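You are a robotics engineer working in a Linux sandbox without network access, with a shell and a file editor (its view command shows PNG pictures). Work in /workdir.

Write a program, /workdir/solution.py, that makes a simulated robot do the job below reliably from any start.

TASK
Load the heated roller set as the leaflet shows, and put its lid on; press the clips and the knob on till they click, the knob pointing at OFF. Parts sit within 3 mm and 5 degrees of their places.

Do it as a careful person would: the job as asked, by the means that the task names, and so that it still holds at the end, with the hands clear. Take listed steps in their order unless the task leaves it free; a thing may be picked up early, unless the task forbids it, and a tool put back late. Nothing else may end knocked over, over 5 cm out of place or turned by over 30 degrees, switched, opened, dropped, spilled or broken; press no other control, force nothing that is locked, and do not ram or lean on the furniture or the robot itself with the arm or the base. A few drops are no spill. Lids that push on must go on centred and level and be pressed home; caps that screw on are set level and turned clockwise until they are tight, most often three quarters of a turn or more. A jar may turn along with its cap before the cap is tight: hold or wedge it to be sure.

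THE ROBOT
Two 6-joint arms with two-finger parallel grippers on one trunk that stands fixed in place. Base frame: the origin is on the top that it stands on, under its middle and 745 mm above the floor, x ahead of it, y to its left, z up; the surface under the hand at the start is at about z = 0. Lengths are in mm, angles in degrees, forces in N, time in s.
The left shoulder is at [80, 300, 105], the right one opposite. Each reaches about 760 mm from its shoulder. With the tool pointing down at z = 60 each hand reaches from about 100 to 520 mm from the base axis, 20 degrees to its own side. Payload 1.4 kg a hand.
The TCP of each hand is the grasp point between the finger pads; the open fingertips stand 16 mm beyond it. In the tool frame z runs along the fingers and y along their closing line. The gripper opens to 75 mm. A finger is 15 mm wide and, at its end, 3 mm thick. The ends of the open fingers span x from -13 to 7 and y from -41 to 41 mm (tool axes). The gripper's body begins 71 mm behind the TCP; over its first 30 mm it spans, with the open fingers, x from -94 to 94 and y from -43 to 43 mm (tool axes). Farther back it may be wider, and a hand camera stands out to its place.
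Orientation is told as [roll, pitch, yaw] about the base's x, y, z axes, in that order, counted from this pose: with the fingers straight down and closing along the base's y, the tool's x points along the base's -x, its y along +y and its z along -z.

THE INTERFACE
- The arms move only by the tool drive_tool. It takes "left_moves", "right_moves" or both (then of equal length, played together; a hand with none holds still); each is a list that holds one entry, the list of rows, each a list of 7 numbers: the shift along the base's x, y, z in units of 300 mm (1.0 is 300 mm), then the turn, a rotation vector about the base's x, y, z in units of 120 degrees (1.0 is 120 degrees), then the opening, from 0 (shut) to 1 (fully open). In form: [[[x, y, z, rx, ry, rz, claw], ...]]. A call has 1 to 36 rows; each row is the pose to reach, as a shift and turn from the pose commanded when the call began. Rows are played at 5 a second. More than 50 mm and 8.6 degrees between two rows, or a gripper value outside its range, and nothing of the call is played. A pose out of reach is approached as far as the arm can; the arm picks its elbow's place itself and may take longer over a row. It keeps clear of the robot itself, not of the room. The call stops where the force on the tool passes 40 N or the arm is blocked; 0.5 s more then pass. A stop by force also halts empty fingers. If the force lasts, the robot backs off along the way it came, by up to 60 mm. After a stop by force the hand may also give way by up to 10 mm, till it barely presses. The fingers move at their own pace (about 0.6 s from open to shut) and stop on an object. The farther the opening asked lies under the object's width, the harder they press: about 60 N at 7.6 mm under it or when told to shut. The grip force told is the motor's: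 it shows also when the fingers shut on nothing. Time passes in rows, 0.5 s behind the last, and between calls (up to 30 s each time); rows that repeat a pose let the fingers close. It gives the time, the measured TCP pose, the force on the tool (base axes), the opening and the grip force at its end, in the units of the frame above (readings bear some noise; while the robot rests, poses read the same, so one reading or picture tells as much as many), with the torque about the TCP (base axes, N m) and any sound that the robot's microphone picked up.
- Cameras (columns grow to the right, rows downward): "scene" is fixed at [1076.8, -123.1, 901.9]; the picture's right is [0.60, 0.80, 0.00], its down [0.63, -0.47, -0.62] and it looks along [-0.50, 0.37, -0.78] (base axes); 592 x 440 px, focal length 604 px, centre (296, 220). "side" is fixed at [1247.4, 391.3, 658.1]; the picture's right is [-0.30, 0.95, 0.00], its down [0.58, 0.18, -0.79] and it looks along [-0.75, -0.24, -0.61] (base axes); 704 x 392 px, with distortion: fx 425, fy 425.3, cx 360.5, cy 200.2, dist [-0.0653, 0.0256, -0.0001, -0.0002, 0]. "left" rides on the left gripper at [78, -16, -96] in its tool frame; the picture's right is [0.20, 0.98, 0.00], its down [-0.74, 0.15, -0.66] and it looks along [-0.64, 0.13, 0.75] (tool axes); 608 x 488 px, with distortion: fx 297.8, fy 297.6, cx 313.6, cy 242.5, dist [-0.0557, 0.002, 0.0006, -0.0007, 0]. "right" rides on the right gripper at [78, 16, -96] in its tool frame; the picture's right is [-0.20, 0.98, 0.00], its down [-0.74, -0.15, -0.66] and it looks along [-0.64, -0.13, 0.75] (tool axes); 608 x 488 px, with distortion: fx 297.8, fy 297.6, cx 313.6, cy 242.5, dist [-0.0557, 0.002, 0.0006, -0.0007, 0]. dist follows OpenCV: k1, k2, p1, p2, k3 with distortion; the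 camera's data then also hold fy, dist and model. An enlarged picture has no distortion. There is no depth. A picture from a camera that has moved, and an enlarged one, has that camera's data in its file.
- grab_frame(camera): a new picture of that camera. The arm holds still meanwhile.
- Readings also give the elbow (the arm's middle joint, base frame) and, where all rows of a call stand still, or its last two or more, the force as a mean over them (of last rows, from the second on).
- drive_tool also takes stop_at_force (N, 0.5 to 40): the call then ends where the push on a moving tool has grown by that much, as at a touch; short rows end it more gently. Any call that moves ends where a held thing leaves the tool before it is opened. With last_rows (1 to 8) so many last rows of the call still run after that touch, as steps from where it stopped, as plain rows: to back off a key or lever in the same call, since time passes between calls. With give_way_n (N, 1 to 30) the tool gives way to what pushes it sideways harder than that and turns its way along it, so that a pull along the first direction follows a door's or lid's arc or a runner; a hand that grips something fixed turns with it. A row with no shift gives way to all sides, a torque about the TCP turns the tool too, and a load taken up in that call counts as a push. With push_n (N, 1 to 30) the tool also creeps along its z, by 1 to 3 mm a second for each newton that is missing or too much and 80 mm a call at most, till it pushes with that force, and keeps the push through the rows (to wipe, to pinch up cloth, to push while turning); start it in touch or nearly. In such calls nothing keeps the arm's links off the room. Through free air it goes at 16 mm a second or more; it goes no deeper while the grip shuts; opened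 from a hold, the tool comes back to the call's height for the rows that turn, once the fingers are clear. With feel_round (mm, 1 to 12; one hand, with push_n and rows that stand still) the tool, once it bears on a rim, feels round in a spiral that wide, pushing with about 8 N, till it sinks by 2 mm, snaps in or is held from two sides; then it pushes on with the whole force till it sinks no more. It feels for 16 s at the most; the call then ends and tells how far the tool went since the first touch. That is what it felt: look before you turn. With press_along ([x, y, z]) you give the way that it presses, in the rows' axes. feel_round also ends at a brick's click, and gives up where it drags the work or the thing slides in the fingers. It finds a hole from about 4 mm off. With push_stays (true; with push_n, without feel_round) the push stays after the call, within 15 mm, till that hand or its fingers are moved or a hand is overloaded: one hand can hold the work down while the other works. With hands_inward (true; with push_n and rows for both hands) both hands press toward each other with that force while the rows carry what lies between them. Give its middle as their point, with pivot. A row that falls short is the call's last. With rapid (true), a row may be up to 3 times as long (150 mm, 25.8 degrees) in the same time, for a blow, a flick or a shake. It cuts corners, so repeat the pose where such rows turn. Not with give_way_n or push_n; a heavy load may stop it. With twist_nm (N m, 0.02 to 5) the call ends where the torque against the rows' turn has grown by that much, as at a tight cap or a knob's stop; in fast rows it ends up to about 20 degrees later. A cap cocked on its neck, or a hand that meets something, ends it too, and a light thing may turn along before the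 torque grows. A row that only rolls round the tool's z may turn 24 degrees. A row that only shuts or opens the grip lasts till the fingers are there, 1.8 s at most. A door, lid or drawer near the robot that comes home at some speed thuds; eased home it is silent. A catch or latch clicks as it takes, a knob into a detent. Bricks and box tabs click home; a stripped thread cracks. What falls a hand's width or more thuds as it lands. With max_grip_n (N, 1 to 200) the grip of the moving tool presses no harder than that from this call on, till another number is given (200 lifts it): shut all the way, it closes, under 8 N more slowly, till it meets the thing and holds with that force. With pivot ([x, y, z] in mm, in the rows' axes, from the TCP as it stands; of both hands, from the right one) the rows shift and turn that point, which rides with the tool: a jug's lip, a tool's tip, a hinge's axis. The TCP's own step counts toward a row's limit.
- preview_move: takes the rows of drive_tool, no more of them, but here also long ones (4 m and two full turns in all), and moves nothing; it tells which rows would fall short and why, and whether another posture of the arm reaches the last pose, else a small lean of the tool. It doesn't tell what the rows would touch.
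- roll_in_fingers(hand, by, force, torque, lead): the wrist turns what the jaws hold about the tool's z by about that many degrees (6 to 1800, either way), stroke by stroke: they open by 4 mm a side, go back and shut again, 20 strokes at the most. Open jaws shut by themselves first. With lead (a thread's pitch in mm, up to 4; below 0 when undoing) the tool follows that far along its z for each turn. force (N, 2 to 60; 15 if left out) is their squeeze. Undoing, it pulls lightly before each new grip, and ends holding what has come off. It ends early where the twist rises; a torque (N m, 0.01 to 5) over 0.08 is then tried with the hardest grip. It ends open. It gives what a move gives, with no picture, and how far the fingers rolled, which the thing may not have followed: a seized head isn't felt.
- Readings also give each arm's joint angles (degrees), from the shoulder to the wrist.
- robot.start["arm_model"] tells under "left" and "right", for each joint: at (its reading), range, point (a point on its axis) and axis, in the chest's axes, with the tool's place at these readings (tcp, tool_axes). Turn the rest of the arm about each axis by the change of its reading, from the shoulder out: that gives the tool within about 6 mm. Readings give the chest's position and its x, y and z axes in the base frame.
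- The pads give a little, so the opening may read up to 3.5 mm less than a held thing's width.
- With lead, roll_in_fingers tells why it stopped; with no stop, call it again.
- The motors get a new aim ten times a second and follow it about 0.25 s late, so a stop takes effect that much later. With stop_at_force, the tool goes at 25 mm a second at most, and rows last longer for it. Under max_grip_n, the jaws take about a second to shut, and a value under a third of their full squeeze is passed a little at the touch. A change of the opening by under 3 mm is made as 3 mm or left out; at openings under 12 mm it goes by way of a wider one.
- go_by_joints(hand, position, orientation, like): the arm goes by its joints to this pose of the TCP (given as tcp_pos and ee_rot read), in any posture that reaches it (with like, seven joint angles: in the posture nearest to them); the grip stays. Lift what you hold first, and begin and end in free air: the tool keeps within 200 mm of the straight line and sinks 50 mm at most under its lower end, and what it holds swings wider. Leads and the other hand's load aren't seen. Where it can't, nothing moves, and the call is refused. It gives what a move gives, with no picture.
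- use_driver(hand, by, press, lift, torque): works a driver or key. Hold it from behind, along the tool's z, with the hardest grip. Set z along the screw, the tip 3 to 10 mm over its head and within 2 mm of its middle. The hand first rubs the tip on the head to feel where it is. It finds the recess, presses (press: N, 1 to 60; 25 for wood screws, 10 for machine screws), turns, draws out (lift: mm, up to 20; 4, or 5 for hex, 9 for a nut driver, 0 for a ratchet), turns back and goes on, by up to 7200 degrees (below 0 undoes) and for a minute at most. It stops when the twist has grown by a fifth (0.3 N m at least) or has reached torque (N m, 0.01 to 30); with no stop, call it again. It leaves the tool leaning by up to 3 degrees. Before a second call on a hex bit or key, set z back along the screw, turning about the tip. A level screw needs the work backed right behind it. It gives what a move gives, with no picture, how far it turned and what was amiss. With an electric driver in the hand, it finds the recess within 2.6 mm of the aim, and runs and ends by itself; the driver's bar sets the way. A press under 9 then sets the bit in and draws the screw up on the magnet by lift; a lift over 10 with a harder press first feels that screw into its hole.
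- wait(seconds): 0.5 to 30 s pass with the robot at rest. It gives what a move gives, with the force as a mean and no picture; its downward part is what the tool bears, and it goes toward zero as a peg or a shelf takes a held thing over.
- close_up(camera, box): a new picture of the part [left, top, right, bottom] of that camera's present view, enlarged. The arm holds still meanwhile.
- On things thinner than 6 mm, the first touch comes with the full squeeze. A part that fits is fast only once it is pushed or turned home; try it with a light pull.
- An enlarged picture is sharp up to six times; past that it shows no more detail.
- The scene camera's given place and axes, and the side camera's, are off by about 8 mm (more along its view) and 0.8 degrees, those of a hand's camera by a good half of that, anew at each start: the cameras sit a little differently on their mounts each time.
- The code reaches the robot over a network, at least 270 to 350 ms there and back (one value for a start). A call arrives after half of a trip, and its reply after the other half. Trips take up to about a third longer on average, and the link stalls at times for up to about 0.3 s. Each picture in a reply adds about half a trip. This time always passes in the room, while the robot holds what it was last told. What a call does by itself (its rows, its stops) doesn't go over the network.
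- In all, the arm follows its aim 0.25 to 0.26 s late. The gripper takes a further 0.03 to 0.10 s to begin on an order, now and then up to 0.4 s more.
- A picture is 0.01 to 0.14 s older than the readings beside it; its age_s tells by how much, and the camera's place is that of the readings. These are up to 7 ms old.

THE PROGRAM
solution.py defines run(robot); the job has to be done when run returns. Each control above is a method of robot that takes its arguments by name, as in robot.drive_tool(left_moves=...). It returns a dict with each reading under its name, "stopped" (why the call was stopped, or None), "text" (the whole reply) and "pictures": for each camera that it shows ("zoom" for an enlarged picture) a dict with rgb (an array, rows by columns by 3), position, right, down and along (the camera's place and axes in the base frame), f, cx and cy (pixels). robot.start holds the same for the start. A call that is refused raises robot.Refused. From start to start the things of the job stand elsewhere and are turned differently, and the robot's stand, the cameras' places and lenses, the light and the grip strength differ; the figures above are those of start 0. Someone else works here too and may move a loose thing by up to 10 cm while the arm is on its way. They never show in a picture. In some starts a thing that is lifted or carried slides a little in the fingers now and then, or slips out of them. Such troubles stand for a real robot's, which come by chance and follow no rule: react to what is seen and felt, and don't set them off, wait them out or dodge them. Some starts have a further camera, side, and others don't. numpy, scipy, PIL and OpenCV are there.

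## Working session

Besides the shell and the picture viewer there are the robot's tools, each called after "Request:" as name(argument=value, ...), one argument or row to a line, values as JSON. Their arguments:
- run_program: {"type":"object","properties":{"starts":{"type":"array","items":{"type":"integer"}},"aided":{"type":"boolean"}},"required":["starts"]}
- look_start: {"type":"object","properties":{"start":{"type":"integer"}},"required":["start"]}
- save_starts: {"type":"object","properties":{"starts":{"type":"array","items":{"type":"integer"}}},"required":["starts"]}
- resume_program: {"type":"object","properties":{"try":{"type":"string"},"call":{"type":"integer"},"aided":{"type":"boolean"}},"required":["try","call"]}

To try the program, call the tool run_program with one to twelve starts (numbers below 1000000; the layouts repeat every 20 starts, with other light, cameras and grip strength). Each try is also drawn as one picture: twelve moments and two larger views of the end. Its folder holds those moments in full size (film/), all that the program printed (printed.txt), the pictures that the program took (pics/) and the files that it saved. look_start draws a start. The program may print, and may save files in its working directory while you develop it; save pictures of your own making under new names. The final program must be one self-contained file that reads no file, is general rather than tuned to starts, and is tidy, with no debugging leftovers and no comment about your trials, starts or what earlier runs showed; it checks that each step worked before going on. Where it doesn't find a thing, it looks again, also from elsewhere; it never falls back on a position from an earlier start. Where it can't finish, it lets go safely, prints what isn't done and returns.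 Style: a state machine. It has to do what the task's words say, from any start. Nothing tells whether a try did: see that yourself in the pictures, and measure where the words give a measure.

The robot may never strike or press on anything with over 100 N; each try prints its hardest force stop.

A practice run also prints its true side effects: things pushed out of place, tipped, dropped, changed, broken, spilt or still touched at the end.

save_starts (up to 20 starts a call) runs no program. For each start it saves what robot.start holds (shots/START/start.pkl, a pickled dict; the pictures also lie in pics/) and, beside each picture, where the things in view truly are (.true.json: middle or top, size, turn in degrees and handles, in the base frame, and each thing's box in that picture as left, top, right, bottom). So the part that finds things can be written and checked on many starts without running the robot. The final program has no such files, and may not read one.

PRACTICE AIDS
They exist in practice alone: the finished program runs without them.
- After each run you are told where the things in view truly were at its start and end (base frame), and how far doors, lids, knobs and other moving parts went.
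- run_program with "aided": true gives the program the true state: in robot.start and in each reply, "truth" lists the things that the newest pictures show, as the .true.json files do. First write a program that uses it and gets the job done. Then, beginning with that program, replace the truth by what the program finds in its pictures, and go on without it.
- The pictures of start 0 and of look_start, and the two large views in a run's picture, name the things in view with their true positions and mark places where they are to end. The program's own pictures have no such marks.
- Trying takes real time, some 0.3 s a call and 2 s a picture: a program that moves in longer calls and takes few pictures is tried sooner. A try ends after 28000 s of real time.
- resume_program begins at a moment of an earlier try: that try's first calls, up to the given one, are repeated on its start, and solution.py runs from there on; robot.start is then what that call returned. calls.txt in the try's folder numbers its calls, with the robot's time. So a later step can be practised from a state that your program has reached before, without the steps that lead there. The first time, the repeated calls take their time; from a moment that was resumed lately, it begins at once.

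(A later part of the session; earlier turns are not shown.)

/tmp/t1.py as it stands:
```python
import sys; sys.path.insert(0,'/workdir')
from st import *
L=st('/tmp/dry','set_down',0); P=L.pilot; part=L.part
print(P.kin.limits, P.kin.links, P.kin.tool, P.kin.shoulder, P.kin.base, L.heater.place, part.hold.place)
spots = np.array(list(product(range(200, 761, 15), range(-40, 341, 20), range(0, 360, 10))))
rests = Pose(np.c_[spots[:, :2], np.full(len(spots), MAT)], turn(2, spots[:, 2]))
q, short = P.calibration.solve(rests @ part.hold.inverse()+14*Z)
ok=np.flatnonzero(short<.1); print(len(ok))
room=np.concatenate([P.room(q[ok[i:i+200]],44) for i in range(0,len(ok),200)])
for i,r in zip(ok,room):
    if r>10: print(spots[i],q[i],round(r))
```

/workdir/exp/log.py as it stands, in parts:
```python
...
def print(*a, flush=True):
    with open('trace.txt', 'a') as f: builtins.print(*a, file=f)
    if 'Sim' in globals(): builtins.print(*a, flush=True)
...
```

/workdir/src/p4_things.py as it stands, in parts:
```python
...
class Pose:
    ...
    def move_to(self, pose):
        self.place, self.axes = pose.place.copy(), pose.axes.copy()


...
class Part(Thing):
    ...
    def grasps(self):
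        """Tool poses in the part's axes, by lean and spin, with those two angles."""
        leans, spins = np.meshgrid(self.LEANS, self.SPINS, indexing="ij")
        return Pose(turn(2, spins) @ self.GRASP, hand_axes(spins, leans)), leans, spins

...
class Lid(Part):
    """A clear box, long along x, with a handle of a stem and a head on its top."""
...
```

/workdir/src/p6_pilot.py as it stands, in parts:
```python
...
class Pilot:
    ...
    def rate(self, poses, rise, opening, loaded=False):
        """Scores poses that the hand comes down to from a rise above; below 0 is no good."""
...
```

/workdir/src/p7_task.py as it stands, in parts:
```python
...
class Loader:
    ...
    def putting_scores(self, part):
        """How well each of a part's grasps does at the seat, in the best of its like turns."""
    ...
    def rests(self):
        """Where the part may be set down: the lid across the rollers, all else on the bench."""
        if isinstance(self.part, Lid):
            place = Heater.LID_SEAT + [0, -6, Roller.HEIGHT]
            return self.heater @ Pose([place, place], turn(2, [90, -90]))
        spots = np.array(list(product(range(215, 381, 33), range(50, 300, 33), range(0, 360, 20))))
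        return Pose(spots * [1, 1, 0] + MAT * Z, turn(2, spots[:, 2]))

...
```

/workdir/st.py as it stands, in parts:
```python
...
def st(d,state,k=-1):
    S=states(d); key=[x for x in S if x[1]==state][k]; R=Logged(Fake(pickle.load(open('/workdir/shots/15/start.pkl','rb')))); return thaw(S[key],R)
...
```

```bash
cd /workdir && sed -n 1,420p src/p7_task.py
```

```text
class Job:
    """One part to be put on its seat, which is given in the heater's axes."""

    def __init__(self, make, seat):
        self.make, self.seat = make, Pose(seat)
        self.name = make().name
        self.effort = self.misses = 0


class Loader:
    """The state machine. Each state is a method that returns the next one.

    find_heater -> calibrate -> search, and then for each part:
    choose -> approach -> grasp -> carry -> align -> insert -> release -> (press ->) verify.
    A part that cannot go on as it is held goes from carry to set_down and back to choose.
    A far lid goes from choose by stretch and move_heater to grasp, and ends in check_lid.
    A state that is interrupted is followed by recover.
    """

    MAX_EFFORT, TROUBLE_EFFORT = 160, 10
    # Where the camera looks for parts: x, y, heading, lean, distance.
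    SPOTS = [(480, 280, -70, 10, 230), (630, 280, -55, 30, 230), (800, 180, -20, 32, 440),
             (320, 240, -70, 0, 230), (240, 240, -90, 0, 230), (240, 110, -90, 0, 230),
             (330, 110, -70, 0, 230), (450, 40, -40, 20, 230)]

    def __init__(self, robot):
        self.pilot = Pilot(robot)
        self.arm, self.hand, self.heater = self.pilot.arm, self.pilot.hand, self.pilot.heater
        self.things = self.pilot.things
        self.jobs = ([Job(partial(Roller, size), post) for size in range(3)
                      for post in Heater.POSTS[size][::-1]]
                     + [Job(Clip, slot) for slot in Heater.SLOTS]
                     + [Job(Knob, Heater.SPINDLE), Job(Lid, Heater.LID_SEAT)])
        self.part = self.grasp_pose = None
        self.calibrated = False
        self.searches = self.spin = self.gap = self.pull = self.pulled = 0

    @property
    def job(self):
        return self.jobs[0]

    @property
    def seat(self):
        return self.heater @ self.job.seat

    @property
    def offset(self):
        """Where the part is, from its seat."""
        return self.seat.local(self.part.place)

    def loose(self, name=None):
        return [thing for thing in self.things if isinstance(thing, Part) and not thing.carrier
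                and name in (None, thing.name)]

    def run(self, state):
        while self.jobs and self.job.effort < self.MAX_EFFORT:
            self.job.effort += 1
            state = self.attempt(state)
        if self.pilot.held:
            self.attempt(self.set_down)
        if self.pilot.held:
            self.attempt(self.put_down)
        self.attempt(self.withdraw)
        if self.jobs:
            print("Not done:", ", ".join(job.name for job in self.jobs))

    def attempt(self, state):
        try:
            return state()
        except (Interrupted, self.pilot.robot.Refused, ValueError, cv2.error) as trouble:
            print(f"{state.__name__}: {trouble}")
            for job in self.jobs[:1]:
                job.effort += self.TROUBLE_EFFORT
            lost = isinstance(trouble, HeaterLost) or not self.calibrated
            return self.find_heater if lost else self.recover

    # Finding things

    def find_heater(self):
        pilot, calibration = self.pilot, self.pilot.calibration
        seated = [thing.hold.place for thing in self.things if thing.carrier is self.heater]
        filled = [[int(any(norm(post - place) < 1 for place in seated)) for post in row]
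                  for row in Heater.POSTS]
        for heading, reach in ((-20, 400), (-20, 340), (5, 400), (-45, 400), (-20, 460)):
            place = pilot.kin.base + turn(2, heading) @ [reach, 0, 240 if seated else 190]
            pilot.go(Pose(place, hand_axes(heading, 22)))
            view, before = pilot.picture(), calibration.x.copy()
            score, calibration.x[calibration.HEATER] = find_heater(view, filled)
            pilot.place_view(view)
            if score > 0.15 and pilot.refit(view, 30):
                if self.heater not in self.things:
                    self.things.append(self.heater)
                return self.recover if self.calibrated else self.calibrate
            calibration.x = before
            pilot.place_view(view)
        raise HeaterLost("the heater is not to be seen")

    def calibrate(self):
        """Looks at the posts from all sides, which shows how hand and camera truly lie."""
        for x, heading, lean, distance in (
                (20, -40, 20, 260), (0, -85, 15, 240), (60, -30, 45, 280), (90, -10, 55, 230),
                (0, 10, 25, 250), (-30, 40, 15, 230), (-70, -10, 5, 230)):
            view = self.pilot.look_at(self.heater.world([x, 0, 50]), heading, lean, distance)
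            self.mind_heater(view)
        self.calibrated = True
        return self.search

    def mind_heater(self, view):
        """Looks at the heater from above if a view should have shown it and did not."""
        if view.heater_due and not view.heater_seen:
            self.check_heater()

    def check_heater(self):
        if not self.pilot.look_at(self.heater.world([10, 0, 50]), -22, 18, 260).heater_seen:
            raise HeaterLost("the heater is not where it was")

    def search(self):
        """Looks over the bench till it has seen all the parts that are still to go on."""
        spots = self.SPOTS
        if self.part:
            spots = sorted(spots, key=lambda spot: norm(self.part.place[:2] - spot[:2]))
        swing = (0, 35, -30)[self.searches % 3]
        self.searches += 1
        for x, y, heading, lean, distance in spots:
            view = self.pilot.look_at(np.array([x, y, 30]), heading + swing, lean + abs(swing) / 3,
                                      distance)
            self.review(view)
            for job in {job.name: job for job in self.missing()}.values():
                self.discover(view, job.make, range(120, 921, 40), range(-40, 381, 40), [MAT])
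            self.mind_heater(view)
            if not self.missing():
                break
        if self.job.make is Lid and self.missing():
            x, y, z = self.seat.place
            view = self.pilot.look_at(self.seat.place + 60 * Z, swing - 20, 20, 330)
            self.discover(view, Lid, [x], [y], [z, z + Roller.HEIGHT])
        if not self.loose(self.job.name):
            raise Interrupted(f"no {self.job.name} was found")
        return self.choose

    def missing(self):
        return [job for job in self.jobs
                if len(self.loose(job.name)) < sum(other.name == job.name for other in self.jobs)]

    def discover(self, view, make, *grid):
        """Adds the parts of one kind that a view shows standing near the places of a grid."""
        probe, found, tiles = make(), [], np.array(list(product(*grid)))
        reach = np.minimum(probe.RANGE, 4 * (view.place[2] - tiles[:, 2] - probe.bounds[1, 2]))
        near = norm(tiles - view.place) < reach
        for tile in tiles[near & view.shows(tiles + probe.bounds.mean(0))]:
            if probe.hunt(view, tile, 20, probe.CELL, probe.TURN_STEP) > 0.2:
                found.append((probe.refine(view, probe.place), probe + 0))
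        for _, pose in sorted(found, key=lambda item: -item[0]):
            part = make()
            part.move_to(pose)
            if all(thing.distances(part.world(part.skin)).min() > -3 for thing in self.things):
                fitting, in_sight = part.fit([view], self.things, reach=0.75 * part.CELL)
                if fitting > 0.7 and in_sight > 0.6:
                    self.things.append(part)

    def locate(self, view, part):
        """Fits a loose part; tells whether it is there, or None if it is hidden."""
        before, standing = part + 0, part.axes[2, 2] > 0.99
        if standing:
            height = MAT if part.place[2] < MAT + 6 else part.place[2]
            part.move_to(Pose([*part.place[:2], height], turn(2, bearing(part.axes[:, 0]))))
        foot = part.place
        fitting, in_sight = part.fit([view], self.things)
        if standing and fitting < 0.85 and in_sight > 0.6:
            first = part + 0
            part.refine(view, foot)
            rival = part.fit([view], self.things)
            if rival[0] > max(fitting + 0.1, 0.68) and rival[1] > 0.6:
                return True
            part.move_to(first)
        if fitting > 0.55 and in_sight > 0.35:
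            return True
        part.move_to(before)
        return False if in_sight > 0.7 and fitting < 0.35 else None

    def review(self, view):
        """Forgets the loose parts that are no longer where they were; tells whether all are."""
        gone = [part for part in self.loose() if norm(part.place - view.place) < part.RANGE - 90
                and self.locate(view, part) is False]
        for part in gone:
            self.things.remove(part)
        return not gone

    def forget(self, why):
        """Drops the part from what is known, so that it is searched for."""
        if self.part in self.things:
            self.things.remove(self.part)
        raise Interrupted(f"the {self.part.name} {why}")

    def confirm(self, view):
        """Makes sure that a view shows the part and its neighbours where they were."""
        if not self.review(view):
            raise Interrupted("things are not where they were")
        if not self.locate(view, self.part):
            self.forget("is not where it was")

    # Fetching a part

    def putting_scores(self, part):
        """How well each of a part's grasps does at the seat, in the best of its like turns."""
        grasps, _, spins = part.grasps()
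        before = part + 0
        part.move_to(self.seat + -200 * Z)
        scores = self.pilot.rate((self.seat + part.DEPTHS[1] * Z) @ grasps,
                                 part.HOVER + 5 - part.DEPTHS[1], part.width + part.RELEASE)
        part.move_to(before)
        alike = (spins[0][:, None] - spins[0]) % part.SYMMETRY == 0
        return np.where(alike, scores[:, None], -100).max(-1)

    def best_grasp(self, part, putting, gap=16):
        """The score and pose of the best grasp among those with a putting score."""
        grasps, leans, _ = part.grasps()
        usable = putting > 0
        grasps = grasps[usable]
        taking = self.pilot.rate(part @ grasps, 38, part.width + gap)
        if not (taking > 0).any():
            return 0, None
        eyes = (part @ grasps + 15 * Z).world(self.pilot.calibration.mount_place)
        hidden = np.any([shaded(other.local(eyes * 0 + part.middle), other.local(eyes),
                                other.solids, 6) for other in self.things if other is not part], 0)
        scores = (taking > 0) * (60 + taking + putting[usable] - 0.35 * leans[usable] - 10 * hidden)
        return scores.max(), grasps[scores.argmax()]

    def choose(self):
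        """Picks the part and the grasp that leave most room where it lies and where it goes.

        A part that sits badly on the heater comes first.
        """
        parts = self.loose(self.job.name)
        if not parts:
            return self.search
        parts = [part for part in parts if part.place[2] > Heater.DECK - 10] or parts
        direct = self.putting_scores(parts[0])
        for self.gap, putting in product((16, 8), (direct, np.ones_like(direct))):
            choices = [(*self.best_grasp(part, putting, self.gap), part) for part in parts]
            score, self.grasp_pose, self.part = max(choices, key=lambda choice: choice[0])
            if score:
                return self.approach
        if isinstance(self.part, Lid):
            return self.stretch
        self.forget("is out of reach")

    def approach(self):
        pilot, part, planned = self.pilot, self.part, self.part + 0
        self.arm.opening = part.width + self.gap
        pilot.go(part @ self.grasp_pose + 38 * Z)
        self.confirm(pilot.look())
        change = planned.inverse() @ part
        if norm(change.place) > 6 or norm(spin_of(change.axes)) > 8:
            return self.choose
        if self.gap < 16:
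            pilot.settle(part @ self.grasp_pose + 28 * Z, within=1, tries=3)
        pilot.slide(part @ self.grasp_pose)
        if not self.review(pilot.look()):
            raise Interrupted("things are not where they were")
        return self.grasp

    def plan_pinch(self, pull_cost):
        """How far to pull the heater out of the camera's way, and how to pinch the far lid."""
        pilot, lid = self.pilot, self.part
        lean, roll, depth, drop = np.array(list(product(
            range(56, 89, 2), (0, -8, -16, -24), np.arange(7, -11, -1.5), (2.5, 4.5)))).T
        axes = hand_axes(bearing(lid.place - pilot.kin.base), lean, roll)
        poses = Pose(lid.world((lid.HEAD - drop[:, None]) * Z)
                     + (depth[:, None] - Hand.TIP) * axes[..., 2], axes)
        q, short = pilot.calibration.solve(poses)
        merit = (np.interp(depth, (-10, -4, 0, 4, 7), (-36, -14, -5, -0.5, 0)) + drop
                 + 0.25 * roll - 0.1 * lean + 0.2 * np.minimum(q[:, 2], 36))
        fine = np.flatnonzero(short < 0.1)
        fine = fine[np.argsort(-merit[fine])[:250]]
        home, plans = self.heater + 0, []
        for pull in (0, 10, 20, 28, 34, 40, 46, 54, 66, 80) if len(fine) else ():
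            self.heater.move_to(home @ Pose(-pull * X))
            pilot.sync()
            room = pilot.room(q[fine], lid.width + 16)
            scores = (merit[fine] + np.interp(room, (-20, 0, 3, 8), (-100, -8, -2, 0))
                      - 0.06 * pull - pull_cost * (pull > 0) - 5 * (self.pulled + pull > 46))
            if room[scores.argmax()] > -3:
                pick = fine[scores.argmax()]
                plans.append((scores.max(), pull, poses[pick], (lean[pick], roll[pick], depth[pick], drop[pick], room[scores.argmax()])))
        self.heater.move_to(home)
        pilot.sync()
        if not plans:
            self.forget("is out of reach")
        print("stretch", norm((lid.place - pilot.kin.base)[:2]), *max(plans, key=lambda plan: plan[0])[1::2])
        return max(plans, key=lambda plan: plan[0])[1:3]

    def stretch(self):
        """Reaches for a far lid with the fingertips; the camera then hangs before its side."""
        pilot, lid = self.pilot, self.part
        self.confirm(pilot.look_at(lid.middle, -20, 40, 340))
        self.pull, pose = self.plan_pinch(6 if self.pulled else 1)
        if self.pull:
            self.pull = min(self.pull + 4, max(self.pull, 44 - self.pulled))
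            return self.move_heater
        self.arm.opening = lid.width + 16
        pilot.go(pose @ Pose([0, 0, -12], turn(1, 6)) + 58 * Z)
        self.confirm(pilot.look())
        self.pull, pose = self.plan_pinch(6)
        if self.pull:
            return self.move_heater
        pilot.slide(pose + 30 * Z)
        pilot.settle(pose + 20 * Z, within=2, tries=2)
        pilot.slide(pose, speed=8)
        self.grasp_pose = lid.inverse() @ pose
        return self.grasp

    def move_heater(self):
        """Draws the heater toward the robot by the nearest roller on its middle line."""
        pilot, handle = self.pilot, Roller(PINK)
        leans = np.arange(40, 69, 4)
        handle.move_to(self.heater @ Pose(Heater.POSTS[PINK, 0]))
        poses = handle @ Pose(np.tile(handle.GRASP - 3 * Z, (len(leans), 1)), hand_axes(0, leans))
        self.arm.opening = handle.width + 14
        scores = pilot.rate(poses, 36, self.arm.opening)
        grip = handle.inverse() @ poses[(scores + 0.5 * leans).argmax()]
        pilot.go(handle @ grip + 36 * Z)
        self.mind_heater(pilot.look())
        pose = self.heater @ Pose(Heater.POSTS[PINK, 0]) @ grip
        pilot.go(pose)
        pilot.settle(pose, within=1.2, tries=2)
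        pilot.grip(0)
        start, before = self.hand.place, self.heater.place
        try:
            pilot.drag(-self.pull * self.heater.axes[:, 0])
        finally:
            pilot.calibration.shift_heater(self.hand.place - start)
            pilot.sync()
            pilot.grip(handle.width + 14)
        pilot.rise(135)
        self.check_heater()
        self.pulled += norm(self.heater.place - before)
        return self.choose

    def grasp(self):
        pilot, part = self.pilot, self.part
        pilot.settle(part @ self.grasp_pose, within=1.3, tries=3)
        pilot.grip(0)
        if not part.width - 9 < self.arm.width < part.width + 4:
            raise Interrupted(f"the fingers did not close on the {part.name}")
        part.attach(self.hand)
        part.hold.place[1] -= part.hold.world(part.GRASP[2] * Z)[1]
        self.arm.payload = part.weight
        pilot.slide(self.hand + 25 * Z)
        return self.carry

    def check_hold(self, view):
        """Measures how the part lies between the fingers, taking it as unmoved if that fits."""
        part, best = self.part, 0.4
        if self.arm.width < part.width - 9:
            raise Interrupted(f"the {part.name} slipped out")
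        if part.bounds[1, 2] < 40:
            view = self.pilot.picture(part.middle, 28)
        before, found = part + 0, None
        for spread, reach in (([1.5, 0.7, 1.5, 0.6, 1.2, part.TWIST], 3),
                              ([6, 1.5, 6, 1, 10, 3 * part.TWIST], 10)):
            fitting, _ = part.fit([view], self.things, np.array(spread), self.hand.axes, reach)
            if fitting > best + 0.15:
                best, found = fitting, part + 0
            part.move_to(before)
        if found:
            part.move_to(found)
            part.attach(self.hand)
        elif not isinstance(part, Lid):
            raise Interrupted(f"the {part.name} is not between the fingers as it should be")

    def rests(self):
        """Where the part may be set down: the lid across the rollers, all else on the bench."""
        if isinstance(self.part, Lid):
            place = Heater.LID_SEAT + [0, -6, Roller.HEIGHT]
            return self.heater @ Pose([place, place], turn(2, [90, -90]))
        spots = np.array(list(product(range(215, 381, 33), range(50, 300, 33), range(0, 360, 20))))
        return Pose(spots * [1, 1, 0] + MAT * Z, turn(2, spots[:, 2]))

    def set_down(self):
        """Puts the part down near the robot, to take it anew from there."""
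        pilot, part, rests = self.pilot, self.part, self.rests()
        scores = pilot.rate(rests @ part.hold.inverse() + 14 * Z, 30, part.width + 16, loaded=True)
        putting, held = self.putting_scores(part), part + 0
        for i in np.argsort(-scores)[:(scores > 0).sum()]:
            part.move_to(rests[i])
            score = self.best_grasp(part, putting)[0]
            part.move_to(held)
            if score:
                return self.lower(rests[i])
        raise Interrupted(f"there is no room to set the {part.name} down")

    def lower(self, rest):
        pilot, part = self.pilot, self.part
        pose = rest @ part.hold.inverse()
        pilot.go(pose + 20 * Z)
        pilot.settle(pose + 10 * Z, part.hold.place, 2, 2, part.LEVER)
        pilot.slide(pose + -1 * Z, speed=6)
        self.let_go(16)
        part.move_to(Pose([*part.place[:2], rest.place[2]], turn(2, bearing(part.axes[:, 0]))))
        self.back_off()
        self.review(pilot.look_at(part.middle, bearing(part.place - pilot.kin.base), 0, 280))
        return self.choose

    def let_go(self, gap):
        if self.arm.payload:
            self.arm.payload = 0.0
            self.pilot.drive([self.arm.q])
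        self.part.attach(None)
        self.pilot.grip(self.arm.width + gap + 1.5)

    def back_off(self):
        self.pilot.rise(self.part.place[2] + self.part.bounds[1, 2] + 15)

    # Putting it on

    def tool_for(self, height, spin_by=None):
        """The tool pose that holds the part upright at a height over its seat.
```

```bash
cd /workdir && sed -n 421,900p src/p7_task.py; cat exp/log.py
```

```text
        After each miss it lies a little farther aside, on a spiral.
        """
        axes = turn(2, self.spin if spin_by is None else spin_by)
        aside = 1.1 * np.sqrt(self.job.misses % 9) * turn(2, 137.5 * self.job.misses) @ X
        return self.seat @ Pose(aside + height * Z, axes) @ self.part.hold.inverse()

    def settle_at(self, height, within, tries):
        part = self.part
        return self.pilot.settle(self.tool_for(height), part.hold.place, within, tries, part.LEVER)

    def carry(self):
        pilot, part = self.pilot, self.part
        spins = np.arange(0, 360, part.SYMMETRY)
        scores = pilot.rate(self.tool_for(part.DEPTHS[1], spins), part.HOVER - part.DEPTHS[1],
                            part.width + part.RELEASE)
        if scores.max() < 0:
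            return self.set_down
        self.spin = spins[scores.argmax()]
        if not isinstance(part, Lid):
            over = self.tool_for(part.HOVER + 16)
            back = over.axes[:, 2] * [1, 1, 0]
            pilot.go(over + -100 * back * norm(back))
            view = pilot.look()
            self.check_hold(view)
            self.mind_heater(view)
        return self.align

    def align(self):
        pilot, part = self.pilot, self.part
        pilot.go(self.tool_for(part.HOVER))
        self.check_hold(pilot.look())
        for height in part.STOPS:
            self.settle_at(self.offset[2] - 4, 2, 2)
            pilot.slide(self.tool_for(height))
            if self.offset[2] > height + 9:
                return self.release
            self.check_hold(pilot.look())
        if self.settle_at(part.ENTRY + 3.5, 0.45 + 0.45 * part.LEVER, 5) > 2 + 2 * part.LEVER:
            raise Interrupted("the hand does not come to its place")
        return self.insert

    def insert(self):
        pilot, part = self.pilot, self.part
        self.arm.clicked = False
        heights = np.arange(part.DEPTHS[0], part.DEPTHS[1] + 1, 2.0)
        roomy = pilot.rate(self.tool_for(0) + heights[:, None] * Z, 0, part.width + part.RELEASE)
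        self.settle_at(part.ENTRY - 5, 0, 1)
        pilot.slide(self.tool_for(min(heights[roomy > 0], default=heights[-1])), speed=8)
        pilot.calibration.doubt_heater(0.3)
        print("inserted", self.offset, min(heights[roomy > 0], default=heights[-1]))
        if isinstance(part, Lid):
            return self.release
        if self.offset[2] > part.ENGAGED or norm(self.offset[:2]) > 9:
            self.job.misses += 1
            pilot.slide(self.hand + (part.HOVER - self.offset[2]) * Z)
            if self.job.misses % 3 == 0:
                self.check_heater()
                return self.carry
            return self.align
        if isinstance(part, Knob):
            self.push_home(self.hand + (1 - self.offset[2]) * Z)
        return self.release

    def push_home(self, pose):
        """Presses toward a pose, harder and harder and rocking at last, till it clicks."""
        for force, rock in ((12, 0), (22, 0), (31, 0), (38, 0), (38, 2), (38, -2), (43, 0)):
            q = self.pilot.calibration.solve(pose @ Pose(axes=turn(1, rock)))[0]
            if self.arm.clicked or self.arm.follow([q], -force * Z):
                break
            self.pilot.sync(); print('pushed', force, self.arm.force, self.hand.place - pose.place, self.arm.clicked)
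        self.pilot.drive([self.arm.q])

    def release(self):
        part = self.part
        self.let_go(part.RELEASE)
        if isinstance(part, Lid):
            self.back_off()
            return self.check_lid
        part.move_to(self.seat)
        part.attach(self.heater)
        self.back_off()
        return self.press if part.CLICKS and not self.arm.clicked else self.verify

    def press(self):
        """Takes the part anew, with the hand nearly upright, and presses it home."""
        pilot, part = self.pilot, self.part
        self.arm.opening = part.width + 6
        pilot.go(self.seat @ part.PRESS + 22 * Z)
        pilot.look()
        if not self.is_seated(pilot.picture(part.middle, 35), 6):
            return self.verify
        pose = self.seat @ part.PRESS
        pilot.settle(pose + 15 * Z, within=0.9, tries=3)
        pilot.slide(pose, speed=6)
        if self.hand.place[2] > pose.place[2] + 7:
            raise Interrupted(f"a finger landed on the {part.name}")
        pilot.grip(0)
        if abs(self.arm.width - part.width) > 5:
            raise Interrupted(f"the fingers did not close on the {part.name}")
        self.push_home(pose)
        if not self.arm.clicked:
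            raise Interrupted(f"the {part.name} did not click")
        return self.release

    def is_seated(self, view, within=4):
        """Whether a view shows the part on its seat, give or take some mm."""
        part = self.part
        part.move_to(self.seat)
        fitting, in_sight = part.fit([view], self.things, np.array([1.5, 1.5, 4, 1.5, 1.5, 3]))
        swing = norm(spin_of(self.seat.axes.T @ part.axes))
        print("seated", part.name, round(fitting, 2), round(in_sight, 2), self.offset, spin_of(self.seat.axes.T @ part.axes))
        return fitting > 0.55 and in_sight > 0.3 and abs(self.offset).max() < within and swing < 8

    def verify(self):
        """Looks whether the part sits on its seat; one that sits askew is taken anew."""
        pilot, part, views = self.pilot, self.part, []
        for heading in (None, -50, 10, -20):
            pilot.sync()
            view = pilot.look() if heading is None else pilot.look_at(part.middle, heading, 20, 180)
            views.append(pilot.picture(part.middle, 28) if isinstance(part, Knob) else view)
            if self.is_seated(views[-1], 4 if self.arm.clicked or not part.CLICKS else 6):
                return self.press if part.CLICKS and not self.arm.clicked else self.next_job
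        part.attach(None)
        for rise in (0, 10, 20):
            part.move_to(self.seat + rise * Z)
            fitting, in_sight = part.fit(views[1:], self.things, np.array([5, 5, 6, 10, 10, 10]),
                                         reach=10)
            if fitting > 0.7 and in_sight > 0.8:
                return self.choose
        self.forget("is not on its seat")

    def check_lid(self):
        """Measures from two sides how the lid sits; unless it sits well it is taken anew."""
        pilot, lid = self.pilot, self.part
        views = [pilot.look_at(self.seat.place + 50 * Z, heading, 15, 300) for heading in (-70, 20)]
        for view in views:
            self.locate(view, lid)
        fitting, _ = lid.fit(views, self.things, np.array([4, 4, 4, 2, 2, 3]))
        print("lid", fitting, self.offset, spin_of(self.seat.axes.T @ lid.axes))
        if fitting < 0.55:
            self.forget("is not where it was let go")
        if self.offset[2] > 2.2 or lid.axes[2, 2] < np.cos(np.radians(1.5)):
            return self.choose
        lid.move_to(Pose([*lid.place[:2], Heater.DECK], turn(2, bearing(lid.axes[:, 0]))))
        lid.fit(views, self.things, np.array([3, 3, 0.5, 0.15, 0.15, 2]))
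        print("lid level", self.offset, spin_of(self.seat.axes.T @ lid.axes))
        if norm(self.offset[:2]) > (2 if self.job.effort < self.MAX_EFFORT / 2 else 2.8):
            return self.choose
        return self.next_job

    def next_job(self):
        self.jobs.pop(0)
        self.part = None
        return self.choose

    # Troubles and the end

    def recover(self):
        pilot, part = self.pilot, self.part
        if pilot.held and self.arm.width > part.width - 9:
            pilot.rise(130)
            return self.carry
        if pilot.held:
            self.things.remove(part)
        self.arm.payload = 0.0
        pilot.grip(max(self.arm.opening, self.arm.width + 6))
        pilot.rise(135)
        return self.verify if part in self.things and part.carrier else self.search

    def put_down(self):
        self.pilot.sink()
        self.let_go(16)

    def withdraw(self):
        self.pilot.grip(max(self.arm.opening, self.arm.width + 6))
        self.pilot.rise(170)
        self.pilot.go(Pose(self.pilot.kin.base + [300, 0, 220], hand_axes(-10, 15)))


def run(robot):
    loader = Loader(robot)
    loader.run(loader.find_heater)


import pickle, time, traceback, io, os, glob
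np.set_printoptions(precision=1, suppress=True, linewidth=200, legacy='1.25')
RESUME = None
import builtins
def print(*a, flush=True):
    with open('trace.txt', 'a') as f: builtins.print(*a, file=f)
    if 'Sim' in globals(): builtins.print(*a, flush=True)
class Logged:
    def __init__(s, robot, first=0):
        s.r = robot; s.start = robot.start; s.Refused = robot.Refused; s.time = 0; s.states = {}
        s.log = [dict(call='none')] * first + [dict({k: v for k, v in robot.start.items() if k != 'pictures'}, call='start')]
    def __getattr__(s, name):
        def call(**k):
            r = getattr(s.r, name)(**k)
            d = {a: b for a, b in r.items() if a != 'pictures'}; d['call'] = name; d['args'] = k
            s.log.append(d); s.time = r.get('time', s.time)
            if r.get('stopped'): print('STOPPED', len(s.log) - 1, r['stopped'])
            if r.get('heard'): print('SOUND', len(s.log) - 1, r['heard'])
            return r
        return call
    def save(s): pickle.dump(s.log, open('log.pkl', 'wb')); pickle.dump(s.states, open('states.pkl', 'wb'))
class Pick(pickle.Pickler):
    def persistent_id(s, o):
        if isinstance(o, Logged): return 'robot'
        if isinstance(o, type) and globals().get(o.__name__) is o and o.__module__ == Loader.__module__: return o.__name__
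def freeze(o):
    b = io.BytesIO(); Pick(b).dump(o); return b.getvalue()
def thaw(b, robot):
    u = pickle.Unpickler(io.BytesIO(b)); u.persistent_load = lambda k: robot if k == 'robot' else globals()[k]; return u.load()
QUIET = ('grasp', 'release', 'insert', 'approach')
def traced(robot, cls):
    import inspect
    for name in [n for n, f in vars(cls).items() if n in STATES]:
        def wrapped(self, f=getattr(cls, name), name=name):
            k = len(robot.log) - 1; robot.states[k, name] = freeze(self)
            print('[%d %.0fs] %s' % (k, robot.time, name), flush=True); return f(self)
        wrapped.__name__ = name; setattr(cls, name, wrapped)
STATES = 'find_heater calibrate search choose stretch move_heater approach grasp set_down carry align insert release verify recover press check_lid withdraw put_down'.split()
TROUBLES = []
_int = Interrupted.__init__
def init_(self, why): TROUBLES.append(why[:44]); _int(self, why)
Interrupted.__init__ = init_
_attempt = Loader.attempt
def attempt(self, state):
    def inner():
        try: return state()
        except Interrupted: raise
        except Exception as e: TROUBLES.append('EXC ' + repr(e)[:60]); print(traceback.format_exc()); raise
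    inner.__name__ = state.__name__
    return _attempt(self, inner)
Loader.attempt = attempt
_fit = Part.fit
def fit(self, view, *a, **k):
    b = self.place.copy(); r = _fit(self, view, *a, **k)
    if self.carrier or (r[0] < .6 and r[1] > .35 and self in a[0]): print('    fit', self.name, self.place, '%.2f %.2f' % r, 'moved', self.place - b)
    return r
Part.fit = fit
_look = Pilot.look
def look(self):
    v = _look(self); print('  look #%d' % (len(self.robot.log) - 1), 'due' * v.heater_due, 'seen' * v.heater_seen, *map(float, v.report), 'at', self.hand.place, 'lean %.0f' % np.degrees(np.arccos(-self.hand.axes[2, 2])), 'heading %.0f' % bearing(self.hand.axes[:, 2]))
    self.robot.log[-1].update(q=v.q, load=v.load, width=v.width, x=self.calibration.x.copy(), cov=self.calibration.cov.astype(np.float32), things=[(type(t).__name__, getattr(t, 'colour', 0), t.place.copy(), t.axes.copy(), type(t.carrier).__name__) for t in self.things])
    return v
Pilot.look = look
def truth(robot, word, low=-99):
    for d in robot.log[::-1]:
        if 'truth' in d: return [(t['centre'], t['yaw'], t['tilt']) for t in d['truth'] if word in t['name'] and t['centre'][2] > low]
def script(loader, state): loader.run(getattr(loader, state))
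def run(robot):
    try:
        if RESUME:
            name, call, state = RESUME; first = pickle.load(open('/workdir/shots/%s/start.pkl' % 15, 'rb'))
            robot = Logged(robot, call); robot.start = dict(first, **{k: v for k, v in robot.start.items() if k != 'pictures'})
            loader = thaw(pickle.load(open('/workdir/runs/%s/states.pkl' % name, 'rb'))[call, state], robot); traced(robot, Loader)
            script(loader, state)
        else:
            robot = Logged(robot); traced(robot, Loader); loader = Loader(robot); loader.run(loader.find_heater); TROUBLES.append('left %d' % len(loader.jobs))
    except Exception: print(traceback.format_exc()); builtins.print(traceback.format_exc()[-300:])
    finally: robot.save(); builtins.print('t', robot.time, 'troubles', TROUBLES)
```

```bash
cd /workdir; cat sim.py; cat st.py; cat t1.py; cat mk.sh; cat ed.py
```

```text
"""rough offline mock: python3 sim.py START [exp files]"""
from rp import *
COL=[(120,70,170),(235,100,140),(50,170,165)]
class Refused(Exception): pass
class Sim:
    Refused=Refused
    def __init__(s,n):
        s.start=pickle.load(open(f'/workdir/shots/{n}/start.pkl','rb')); s.rng=np.random.default_rng(n); s.t=0; s.pics=0; s.calls=0
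        s.arm=Arm(s); s.kin=s.arm.kin; s.q=s.arm.q.copy(); s.aim=s.q.copy(); s.cmd=Pose(*s.kin.pose(s.q)); s.width=75.
        s.H=Heater(); s.C=Calibration(s.kin,s.start,s.H); sd=np.sqrt(np.diag(s.C.cov)); sd[24:30]=0; s.C.x=s.C.x+0.7*sd*s.rng.normal(size=36)
        T=[t for f in glob.glob(f'/workdir/shots/{n}/pics/*.true.json') for t in json.load(open(f))['things']]
        h=[t for t in T if 'heater' in t['name']][0]; s.C.x[33:]=[*h['centre'][:2],wrap(h['yaw']-180)]; s.H.move_to(Pose([*h['centre'][:2],0],turn(2,wrap(h['yaw']-180))))
        s.parts=[]; s.H.place[0]+=float(os.environ.get('DX',0)); s.C.x[33]=s.H.place[0]
        def add(p,x,y,a=0): p.move_to(s.H@Pose([x,y,MAT],turn(2,a))); s.parts.append(p)
        for i in range(3):
            for j in range(4): add(Roller((i+j)%3),-205-66*i,-58+66*j)
        for i in range(4): add(Clip(),-60+60*i,145,(-5,6,-8,5)[i])
        add(Knob(),-125,145,-40)
        if 'Lid' in globals(): add(Lid(),275,40,90)
        s.hand=Hand(); s.held=None; s.fixed=False; s.push=0; s.sound=''; s.worst=99
    def true(s):
        s.load=s.kin.weight(s.q)-Arm.STIFFNESS*(s.aim-s.q); s.hand.move_to(s.C.tool(s.q,s.load))
        if s.held and s.fixed:
            d=(s.hand@s.held.hold).place-s.held.place; d[2]=0
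            if isinstance(s.held,Roller):
                for t in [s.H]+[t for t in s.parts if t.place[2]>45]: t.place=t.place+d
                s.C.x[33:35]+=d[:2]
        elif s.held: s.held.move_to(s.hand@s.held.hold)
    def step(s,aim,lag=True):
        s.aim,aim=aim,aim-s.push-(Arm.LAG_ROWS*(aim-s.aim) if lag else 0); g=Arm.FRICTION_PER_LOAD*abs(s.kin.weight(s.q)); q=np.clip(s.q,aim-Arm.FRICTION[0]-g,aim+Arm.FRICTION[1]+g)
        s.q=q+(abs(q-s.q)>.03)*np.minimum(Arm.SCATTER*.5,abs(q-s.q))*s.rng.normal(size=6); s.true()
        sp=s.hand.spheres(s.width); P=s.hand.world(sp[:,:3])
        for t in [s.H]+s.parts:
            if t is not s.held:
                d=(t.distances(P)-sp[:,3]).min()
                if d<-1 and d<s.worst-1: print('   SIM touch',getattr(t,'name','heater'),t.place,round(d,1),'call',s.calls); s.worst=d
    def rep(s):
        s.calls+=1; d={k:v for k,v in s.start.items() if k!='pictures'}; p,R=s.kin.pose(s.q); s.worst=99
        d.update({'left_tcp_pos':list(np.round(p,1)),'left_joint angles':list(np.round(np.insert(s.q,2,0),1)),'time':s.t,'text':'','heard':s.sound,'left_gripper_width':s.width,'stopped':None}); s.sound=''; return d
    def grip(s,w):
        if s.held and w>s.width+1:
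            p=s.held; s.held=None; l=s.H.local(p.place); seats=np.vstack([Heater.POSTS.reshape(-1,3),Heater.SLOTS,Heater.SPINDLE,[38,0,51]]); k=norm((seats-l)[:,:2]).argmin()
            print('   SIM released',p.name,'off',l-seats[k],'tilt %.1f'%np.degrees(np.arccos(p.axes[2,2])),'yaw %.1f'%bearing(s.H.axes.T@p.axes[:,0]),'t %.0f'%s.t)
            if norm((seats[k]-l)[:2])<4: p.move_to(s.H@Pose(seats[k]))
            else: p.move_to(Pose(p.place*[1,1,0]+((113.2 if l[2]>104 else 96) if isinstance(p,Lid) and l[2]>80 else MAT)*Z,turn(2,bearing(p.axes[:,0]))))
        if not s.held and w<s.width:
            for p in s.parts:
                if p.distances(s.hand.world([[0,0,k] for k in (0,5,10,15)])).min()<0 and w<p.width:
                    s.held=p; s.fixed=p.place[2]>45 and not isinstance(p,Lid); p.attach(s.hand); y=p.hold.world([0,0,p.GRASP[2]])[1]; p.hold.place[1]-=y; print('   SIM grasp',p.name,s.H.local(p.place),'side %.1f'%y,'lean %.0f'%np.degrees(np.arccos(-s.hand.axes[2,2])),'heading %.0f'%bearing(s.hand.axes[:,2]))
        s.width=max(w,s.held.width-1.5 if s.held else 0)
    def drive_tool(s,left_moves,**k):
        r=np.array(left_moves[0]); assert 1<=len(r)<=36; pr=np.zeros(7); c0=s.cmd
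        for w in r:
            assert norm(w[:3]-pr[:3])*300<=50 and norm(spin_of(spin(w[3:6]*120)@spin(pr[3:6]*120).T))<=8.6 and 0<=w[6]<=1; pr=w
            s.cmd=Pose(c0.place+w[:3]*300,spin(w[3:6]*120)@c0.axes); s.grip(w[6]*75); s.step(s.kin.solve(s.cmd.place,s.cmd.axes)[0])
        s.t+=len(r)*.2+.85; return s.rep()
    def go_by_joints(s,hand,position,orientation,**k):
        s.cmd=Pose(position,Rotation.from_euler('xyz',orientation,degrees=True).as_matrix()@turn(1,180)); s.step(s.kin.solve(s.cmd.place,s.cmd.axes)[0],False); s.t+=1.5; return s.rep()
    def grab_frame(s,camera): return s.rep()
    def wait(s,seconds): s.t+=seconds; return s.rep()
    def close_up(s,camera,box):
        s.true(); s.pics+=1; s.t+=.5; K=2
        F,CX,CY=(262.7,313.9,242.3) if box[2]-box[0]>600 else (lambda z:(297.8*z,(313.6-box[0])*z,(242.5-box[1])*z))(608/(box[2]-box[0]))
        v=View(dict(rgb=np.zeros((486*K,608*K,3)),f=F*K,cx=CX*K,cy=CY*K),s.q,s.load,s.width); s.C.place_view(v); im=np.full((486*K,608*K,3),(130,133,140),np.uint8)
        def hull(P,c):
            P=np.array(P,float).reshape(-1,3); z=(P-v.place)@v.axes[:,2]
            if z.max()<12: return
            if z.min()<10:
                a,b=P[z>=10],P[z<10]; za,zb=z[z>=10],z[z<10]; P=np.vstack([a,(a[:,None]+(b-a[:,None])*((za[:,None]-10)/(za[:,None]-zb))[...,None]).reshape(-1,3)])
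            cv2.fillConvexPoly(im,cv2.convexHull(np.int32(np.round(v.pixels(P)*4))),tuple(int(x) for x in c),shift=2)
        def cyl(t,c,r,z0,z1,col): hull(t.world(np.vstack([circle(np.array([c[0],c[1],z]),r,40,0)[:,:3] for z in (z0,z1)])),col)
        def bx(t,x,y,z,col): hull(t.world(np.array(list(product(x,y,z)))),col)
        bx(s.H,(-155,155),(-95,95),(9,51),(225,220,205)); bx(s.H,(-70,146),(-83,83),(51,51),(160,162,170)); cyl(s.H,Heater.SPINDLE,8.3,51.4,51.4,(90,90,95)); items=[]
        for size in range(3):
            for p in Heater.POSTS[size]:
                cyl(s.H,p,Heater.RING_RADII[size],51.2,51.2,COL[size])
                if not any(norm(t.place-s.H.world(p))<1 for t in s.parts): items.append((s.H.world(p),lambda p=p,size=size:cyl(s.H,p,Heater.POST_RADII[size],51,95,(190,185,180))))
        def draw(t):
            if isinstance(t,Roller):
                c=np.array(COL[t.colour]); cyl(t,(0,0),t.radius,0,4,c*.7); cyl(t,(0,0),t.radius-1.2,4,58,c*.7); cyl(t,(0,0),t.radius,58,62,c*.7)
                if t.local(v.place)[2]>62: cyl(t,(0,0),t.radius,62,62,c); cyl(t,(0,0),3,62,62,(250,250,250))
            elif isinstance(t,Clip):
                for k in (-1,1):
                    for pc in ([(5,0),(10.4,0),(10.4,9),(8.5,17),(3.2,17),(3.2,4)],[(8.5,17),(8.25,36),(6,36),(2,22.4),(2,17.5)],[(-2,17.5),(2,17.5),(2,22.4),(-2,22.4)]): hull(t.world([[x*k,y,z] for x,z in pc for y in (-12,12)]),(30,30,32))
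            elif isinstance(t,Knob): cyl(t,(0,0),13.2,0,16.8,(60,60,62)); bx(t,(1.3,13),(-1.3,1.3),(16.8,16.8),(230,230,230))
            else:
                old=im.copy(); hx,hy=t.bounds[1,:2]; bx(t,(-hx,hx),(-hy,hy),(0,72),(150,110,190)); im[:]=cv2.addWeighted(old,.6,im,.4,0); cyl(t,(0,0),11,72,90,(90,50,130)); cyl(t,(0,0),13.8,90,95.5,(110,65,160))
        items+=[(t.place,lambda t=t:draw(t)) for t in s.parts]
        for _,f in sorted(items,key=lambda i:-norm((i[0]-v.place)[:2])): f()
        for o in s.hand.outlines(s.width): hull(o,(45,43,42))
        im=cv2.resize(im,(608,486),interpolation=cv2.INTER_AREA); im=np.clip(im+s.rng.normal(0,2,im.shape),0,255).astype(np.uint8); cv2.imwrite('/tmp/dry/%03d.png'%s.pics,im[:,:,::-1])
        p,R=s.kin.pose(s.q); A=R@s.C.mount_axes; s.calls+=1
        return dict(stopped=None,text='',pictures=dict(zoom=dict(rgb=im,f=F,cx=CX,cy=CY,position=list(p+R@s.C.mount_place),right=A[:,0],down=A[:,1],along=A[:,2])))
_follow=Arm.follow
def follow(self,path,push=0*Z,learn=False):
    s=getattr(self.robot,'r',self.robot)
    if push[2]<-20: s.sound='snap'
    keep=self.payload; self.payload=0; r=_follow(self,path,0*Z,learn); self.payload=keep; return r
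Arm.follow=follow
if __name__=='__main__':
    os.makedirs('/tmp/dry',exist_ok=True); sim=Sim(int(sys.argv[1]))
    for f in sys.argv[2:]: exec(compile(open(f).read(),f,'exec'))
    if os.environ.get('SKIP'):
        n=int(os.environ['SKIP']); _init=Loader.calibrate
        def init(self):
            _init(self); done=self.jobs[:n]; del self.jobs[:n]
            for j in done:
                p=j.make(); p.move_to(self.heater@j.seat); p.attach(self.heater); self.things.append(p)
                t=[t for t in sim.parts if t.name==j.name and t.place[2]<20][0]; t.move_to(sim.H@j.seat)
            return self.search
        Loader.calibrate=init
    os.chdir('/tmp/dry'); t0=time.process_time(); run(sim); print('sim time %.0f pics %d calls %d cpu %.0f'%(sim.t,sim.pics,sim.calls,time.process_time()-t0))
"""load a pickled Loader: st(path, state, k=-1)"""
from rv import *
exec(open('/workdir/exp/log.py').read().split("QUIET =")[0])
def states(d): return pickle.load(open(d+'/states.pkl','rb'))
def st(d,state,k=-1):
    S=states(d); key=[x for x in S if x[1]==state][k]; R=Logged(Fake(pickle.load(open('/workdir/shots/15/start.pkl','rb')))); return thaw(S[key],R)
del print
from st import *
ld=st('/tmp/dry','set_down',0 if len(sys.argv)<2 else int(sys.argv[1])); pilot,part=ld.pilot,ld.part; print(part.name); rests=ld.rests()
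print(pilot.rate(rests @ part.hold.inverse() + 14 * Z, 30, part.width + 16, loaded=True))
put=ld.putting_scores(part); print(put[:,:36]); part.move_to(rests[0]); g,l,s=part.grasps(); print(pilot.rate(part@g,38,42))
#!/bin/sh
# mk.sh [experiment files]: builds solution.py from the parts
cd /workdir && cat src/p*.py "$@" > solution.py
def sub(f,a,b,n=1):
    f=f if '/' in f or '.' in f else __import__('glob').glob(f'/workdir/src/{f}_*.py')[0]
    s=open(f).read(); assert s.count(a)>=1,(f,a); assert n==0 or s.count(a)==1,('many',a); s=s.replace(a,b); open(f,'w').write(s)
def between(f,a,b,new):
    f=f if '/' in f or '.' in f else __import__('glob').glob(f'/workdir/src/{f}_*.py')[0]
    s=open(f).read(); i=s.index(a); j=s.index(b,i+1) if b else len(s); open(f,'w').write(s[:i]+new+s[j:])
```

```bash
cd /workdir && cat > t1.py <<'EOF'
from st import *
Lid.LEANS=range(36,65,4)
ld=st('/tmp/dry','set_down',0 if len(sys.argv)<2 else int(sys.argv[1])); pilot,part=ld.pilot,ld.part; print(part.name, ld.heater.place); rests=ld.rests()
np.set_printoptions(linewidth=250,precision=0,suppress=True)
g,l,s=part.grasps(); cols=np.r_[54:72,0:19]
print(s[0,cols])
put=ld.putting_scores(part); print(put[:,cols].clip(0).astype(int))
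for rise in (38,20):
  part.move_to(rests[0]); t=pilot.rate(part@g,rise,42); print(rise); print(np.roll(t,0,1)[:,np.r_[36:72]].clip(0).astype(int)); print((np.minimum(t,put)).clip(0).astype(int).max(1))
EOF
timeout 200 python3 t1.py
```

```text
medium roller [549.8 141.2   0. ]Traceback (most recent call last):
  File "/workdir/t1.py", line 6, in <module>
    print(s[0,cols])
          ~^^^^^^^^
IndexError: index 54 is out of bounds for axis 1 with size 36
```

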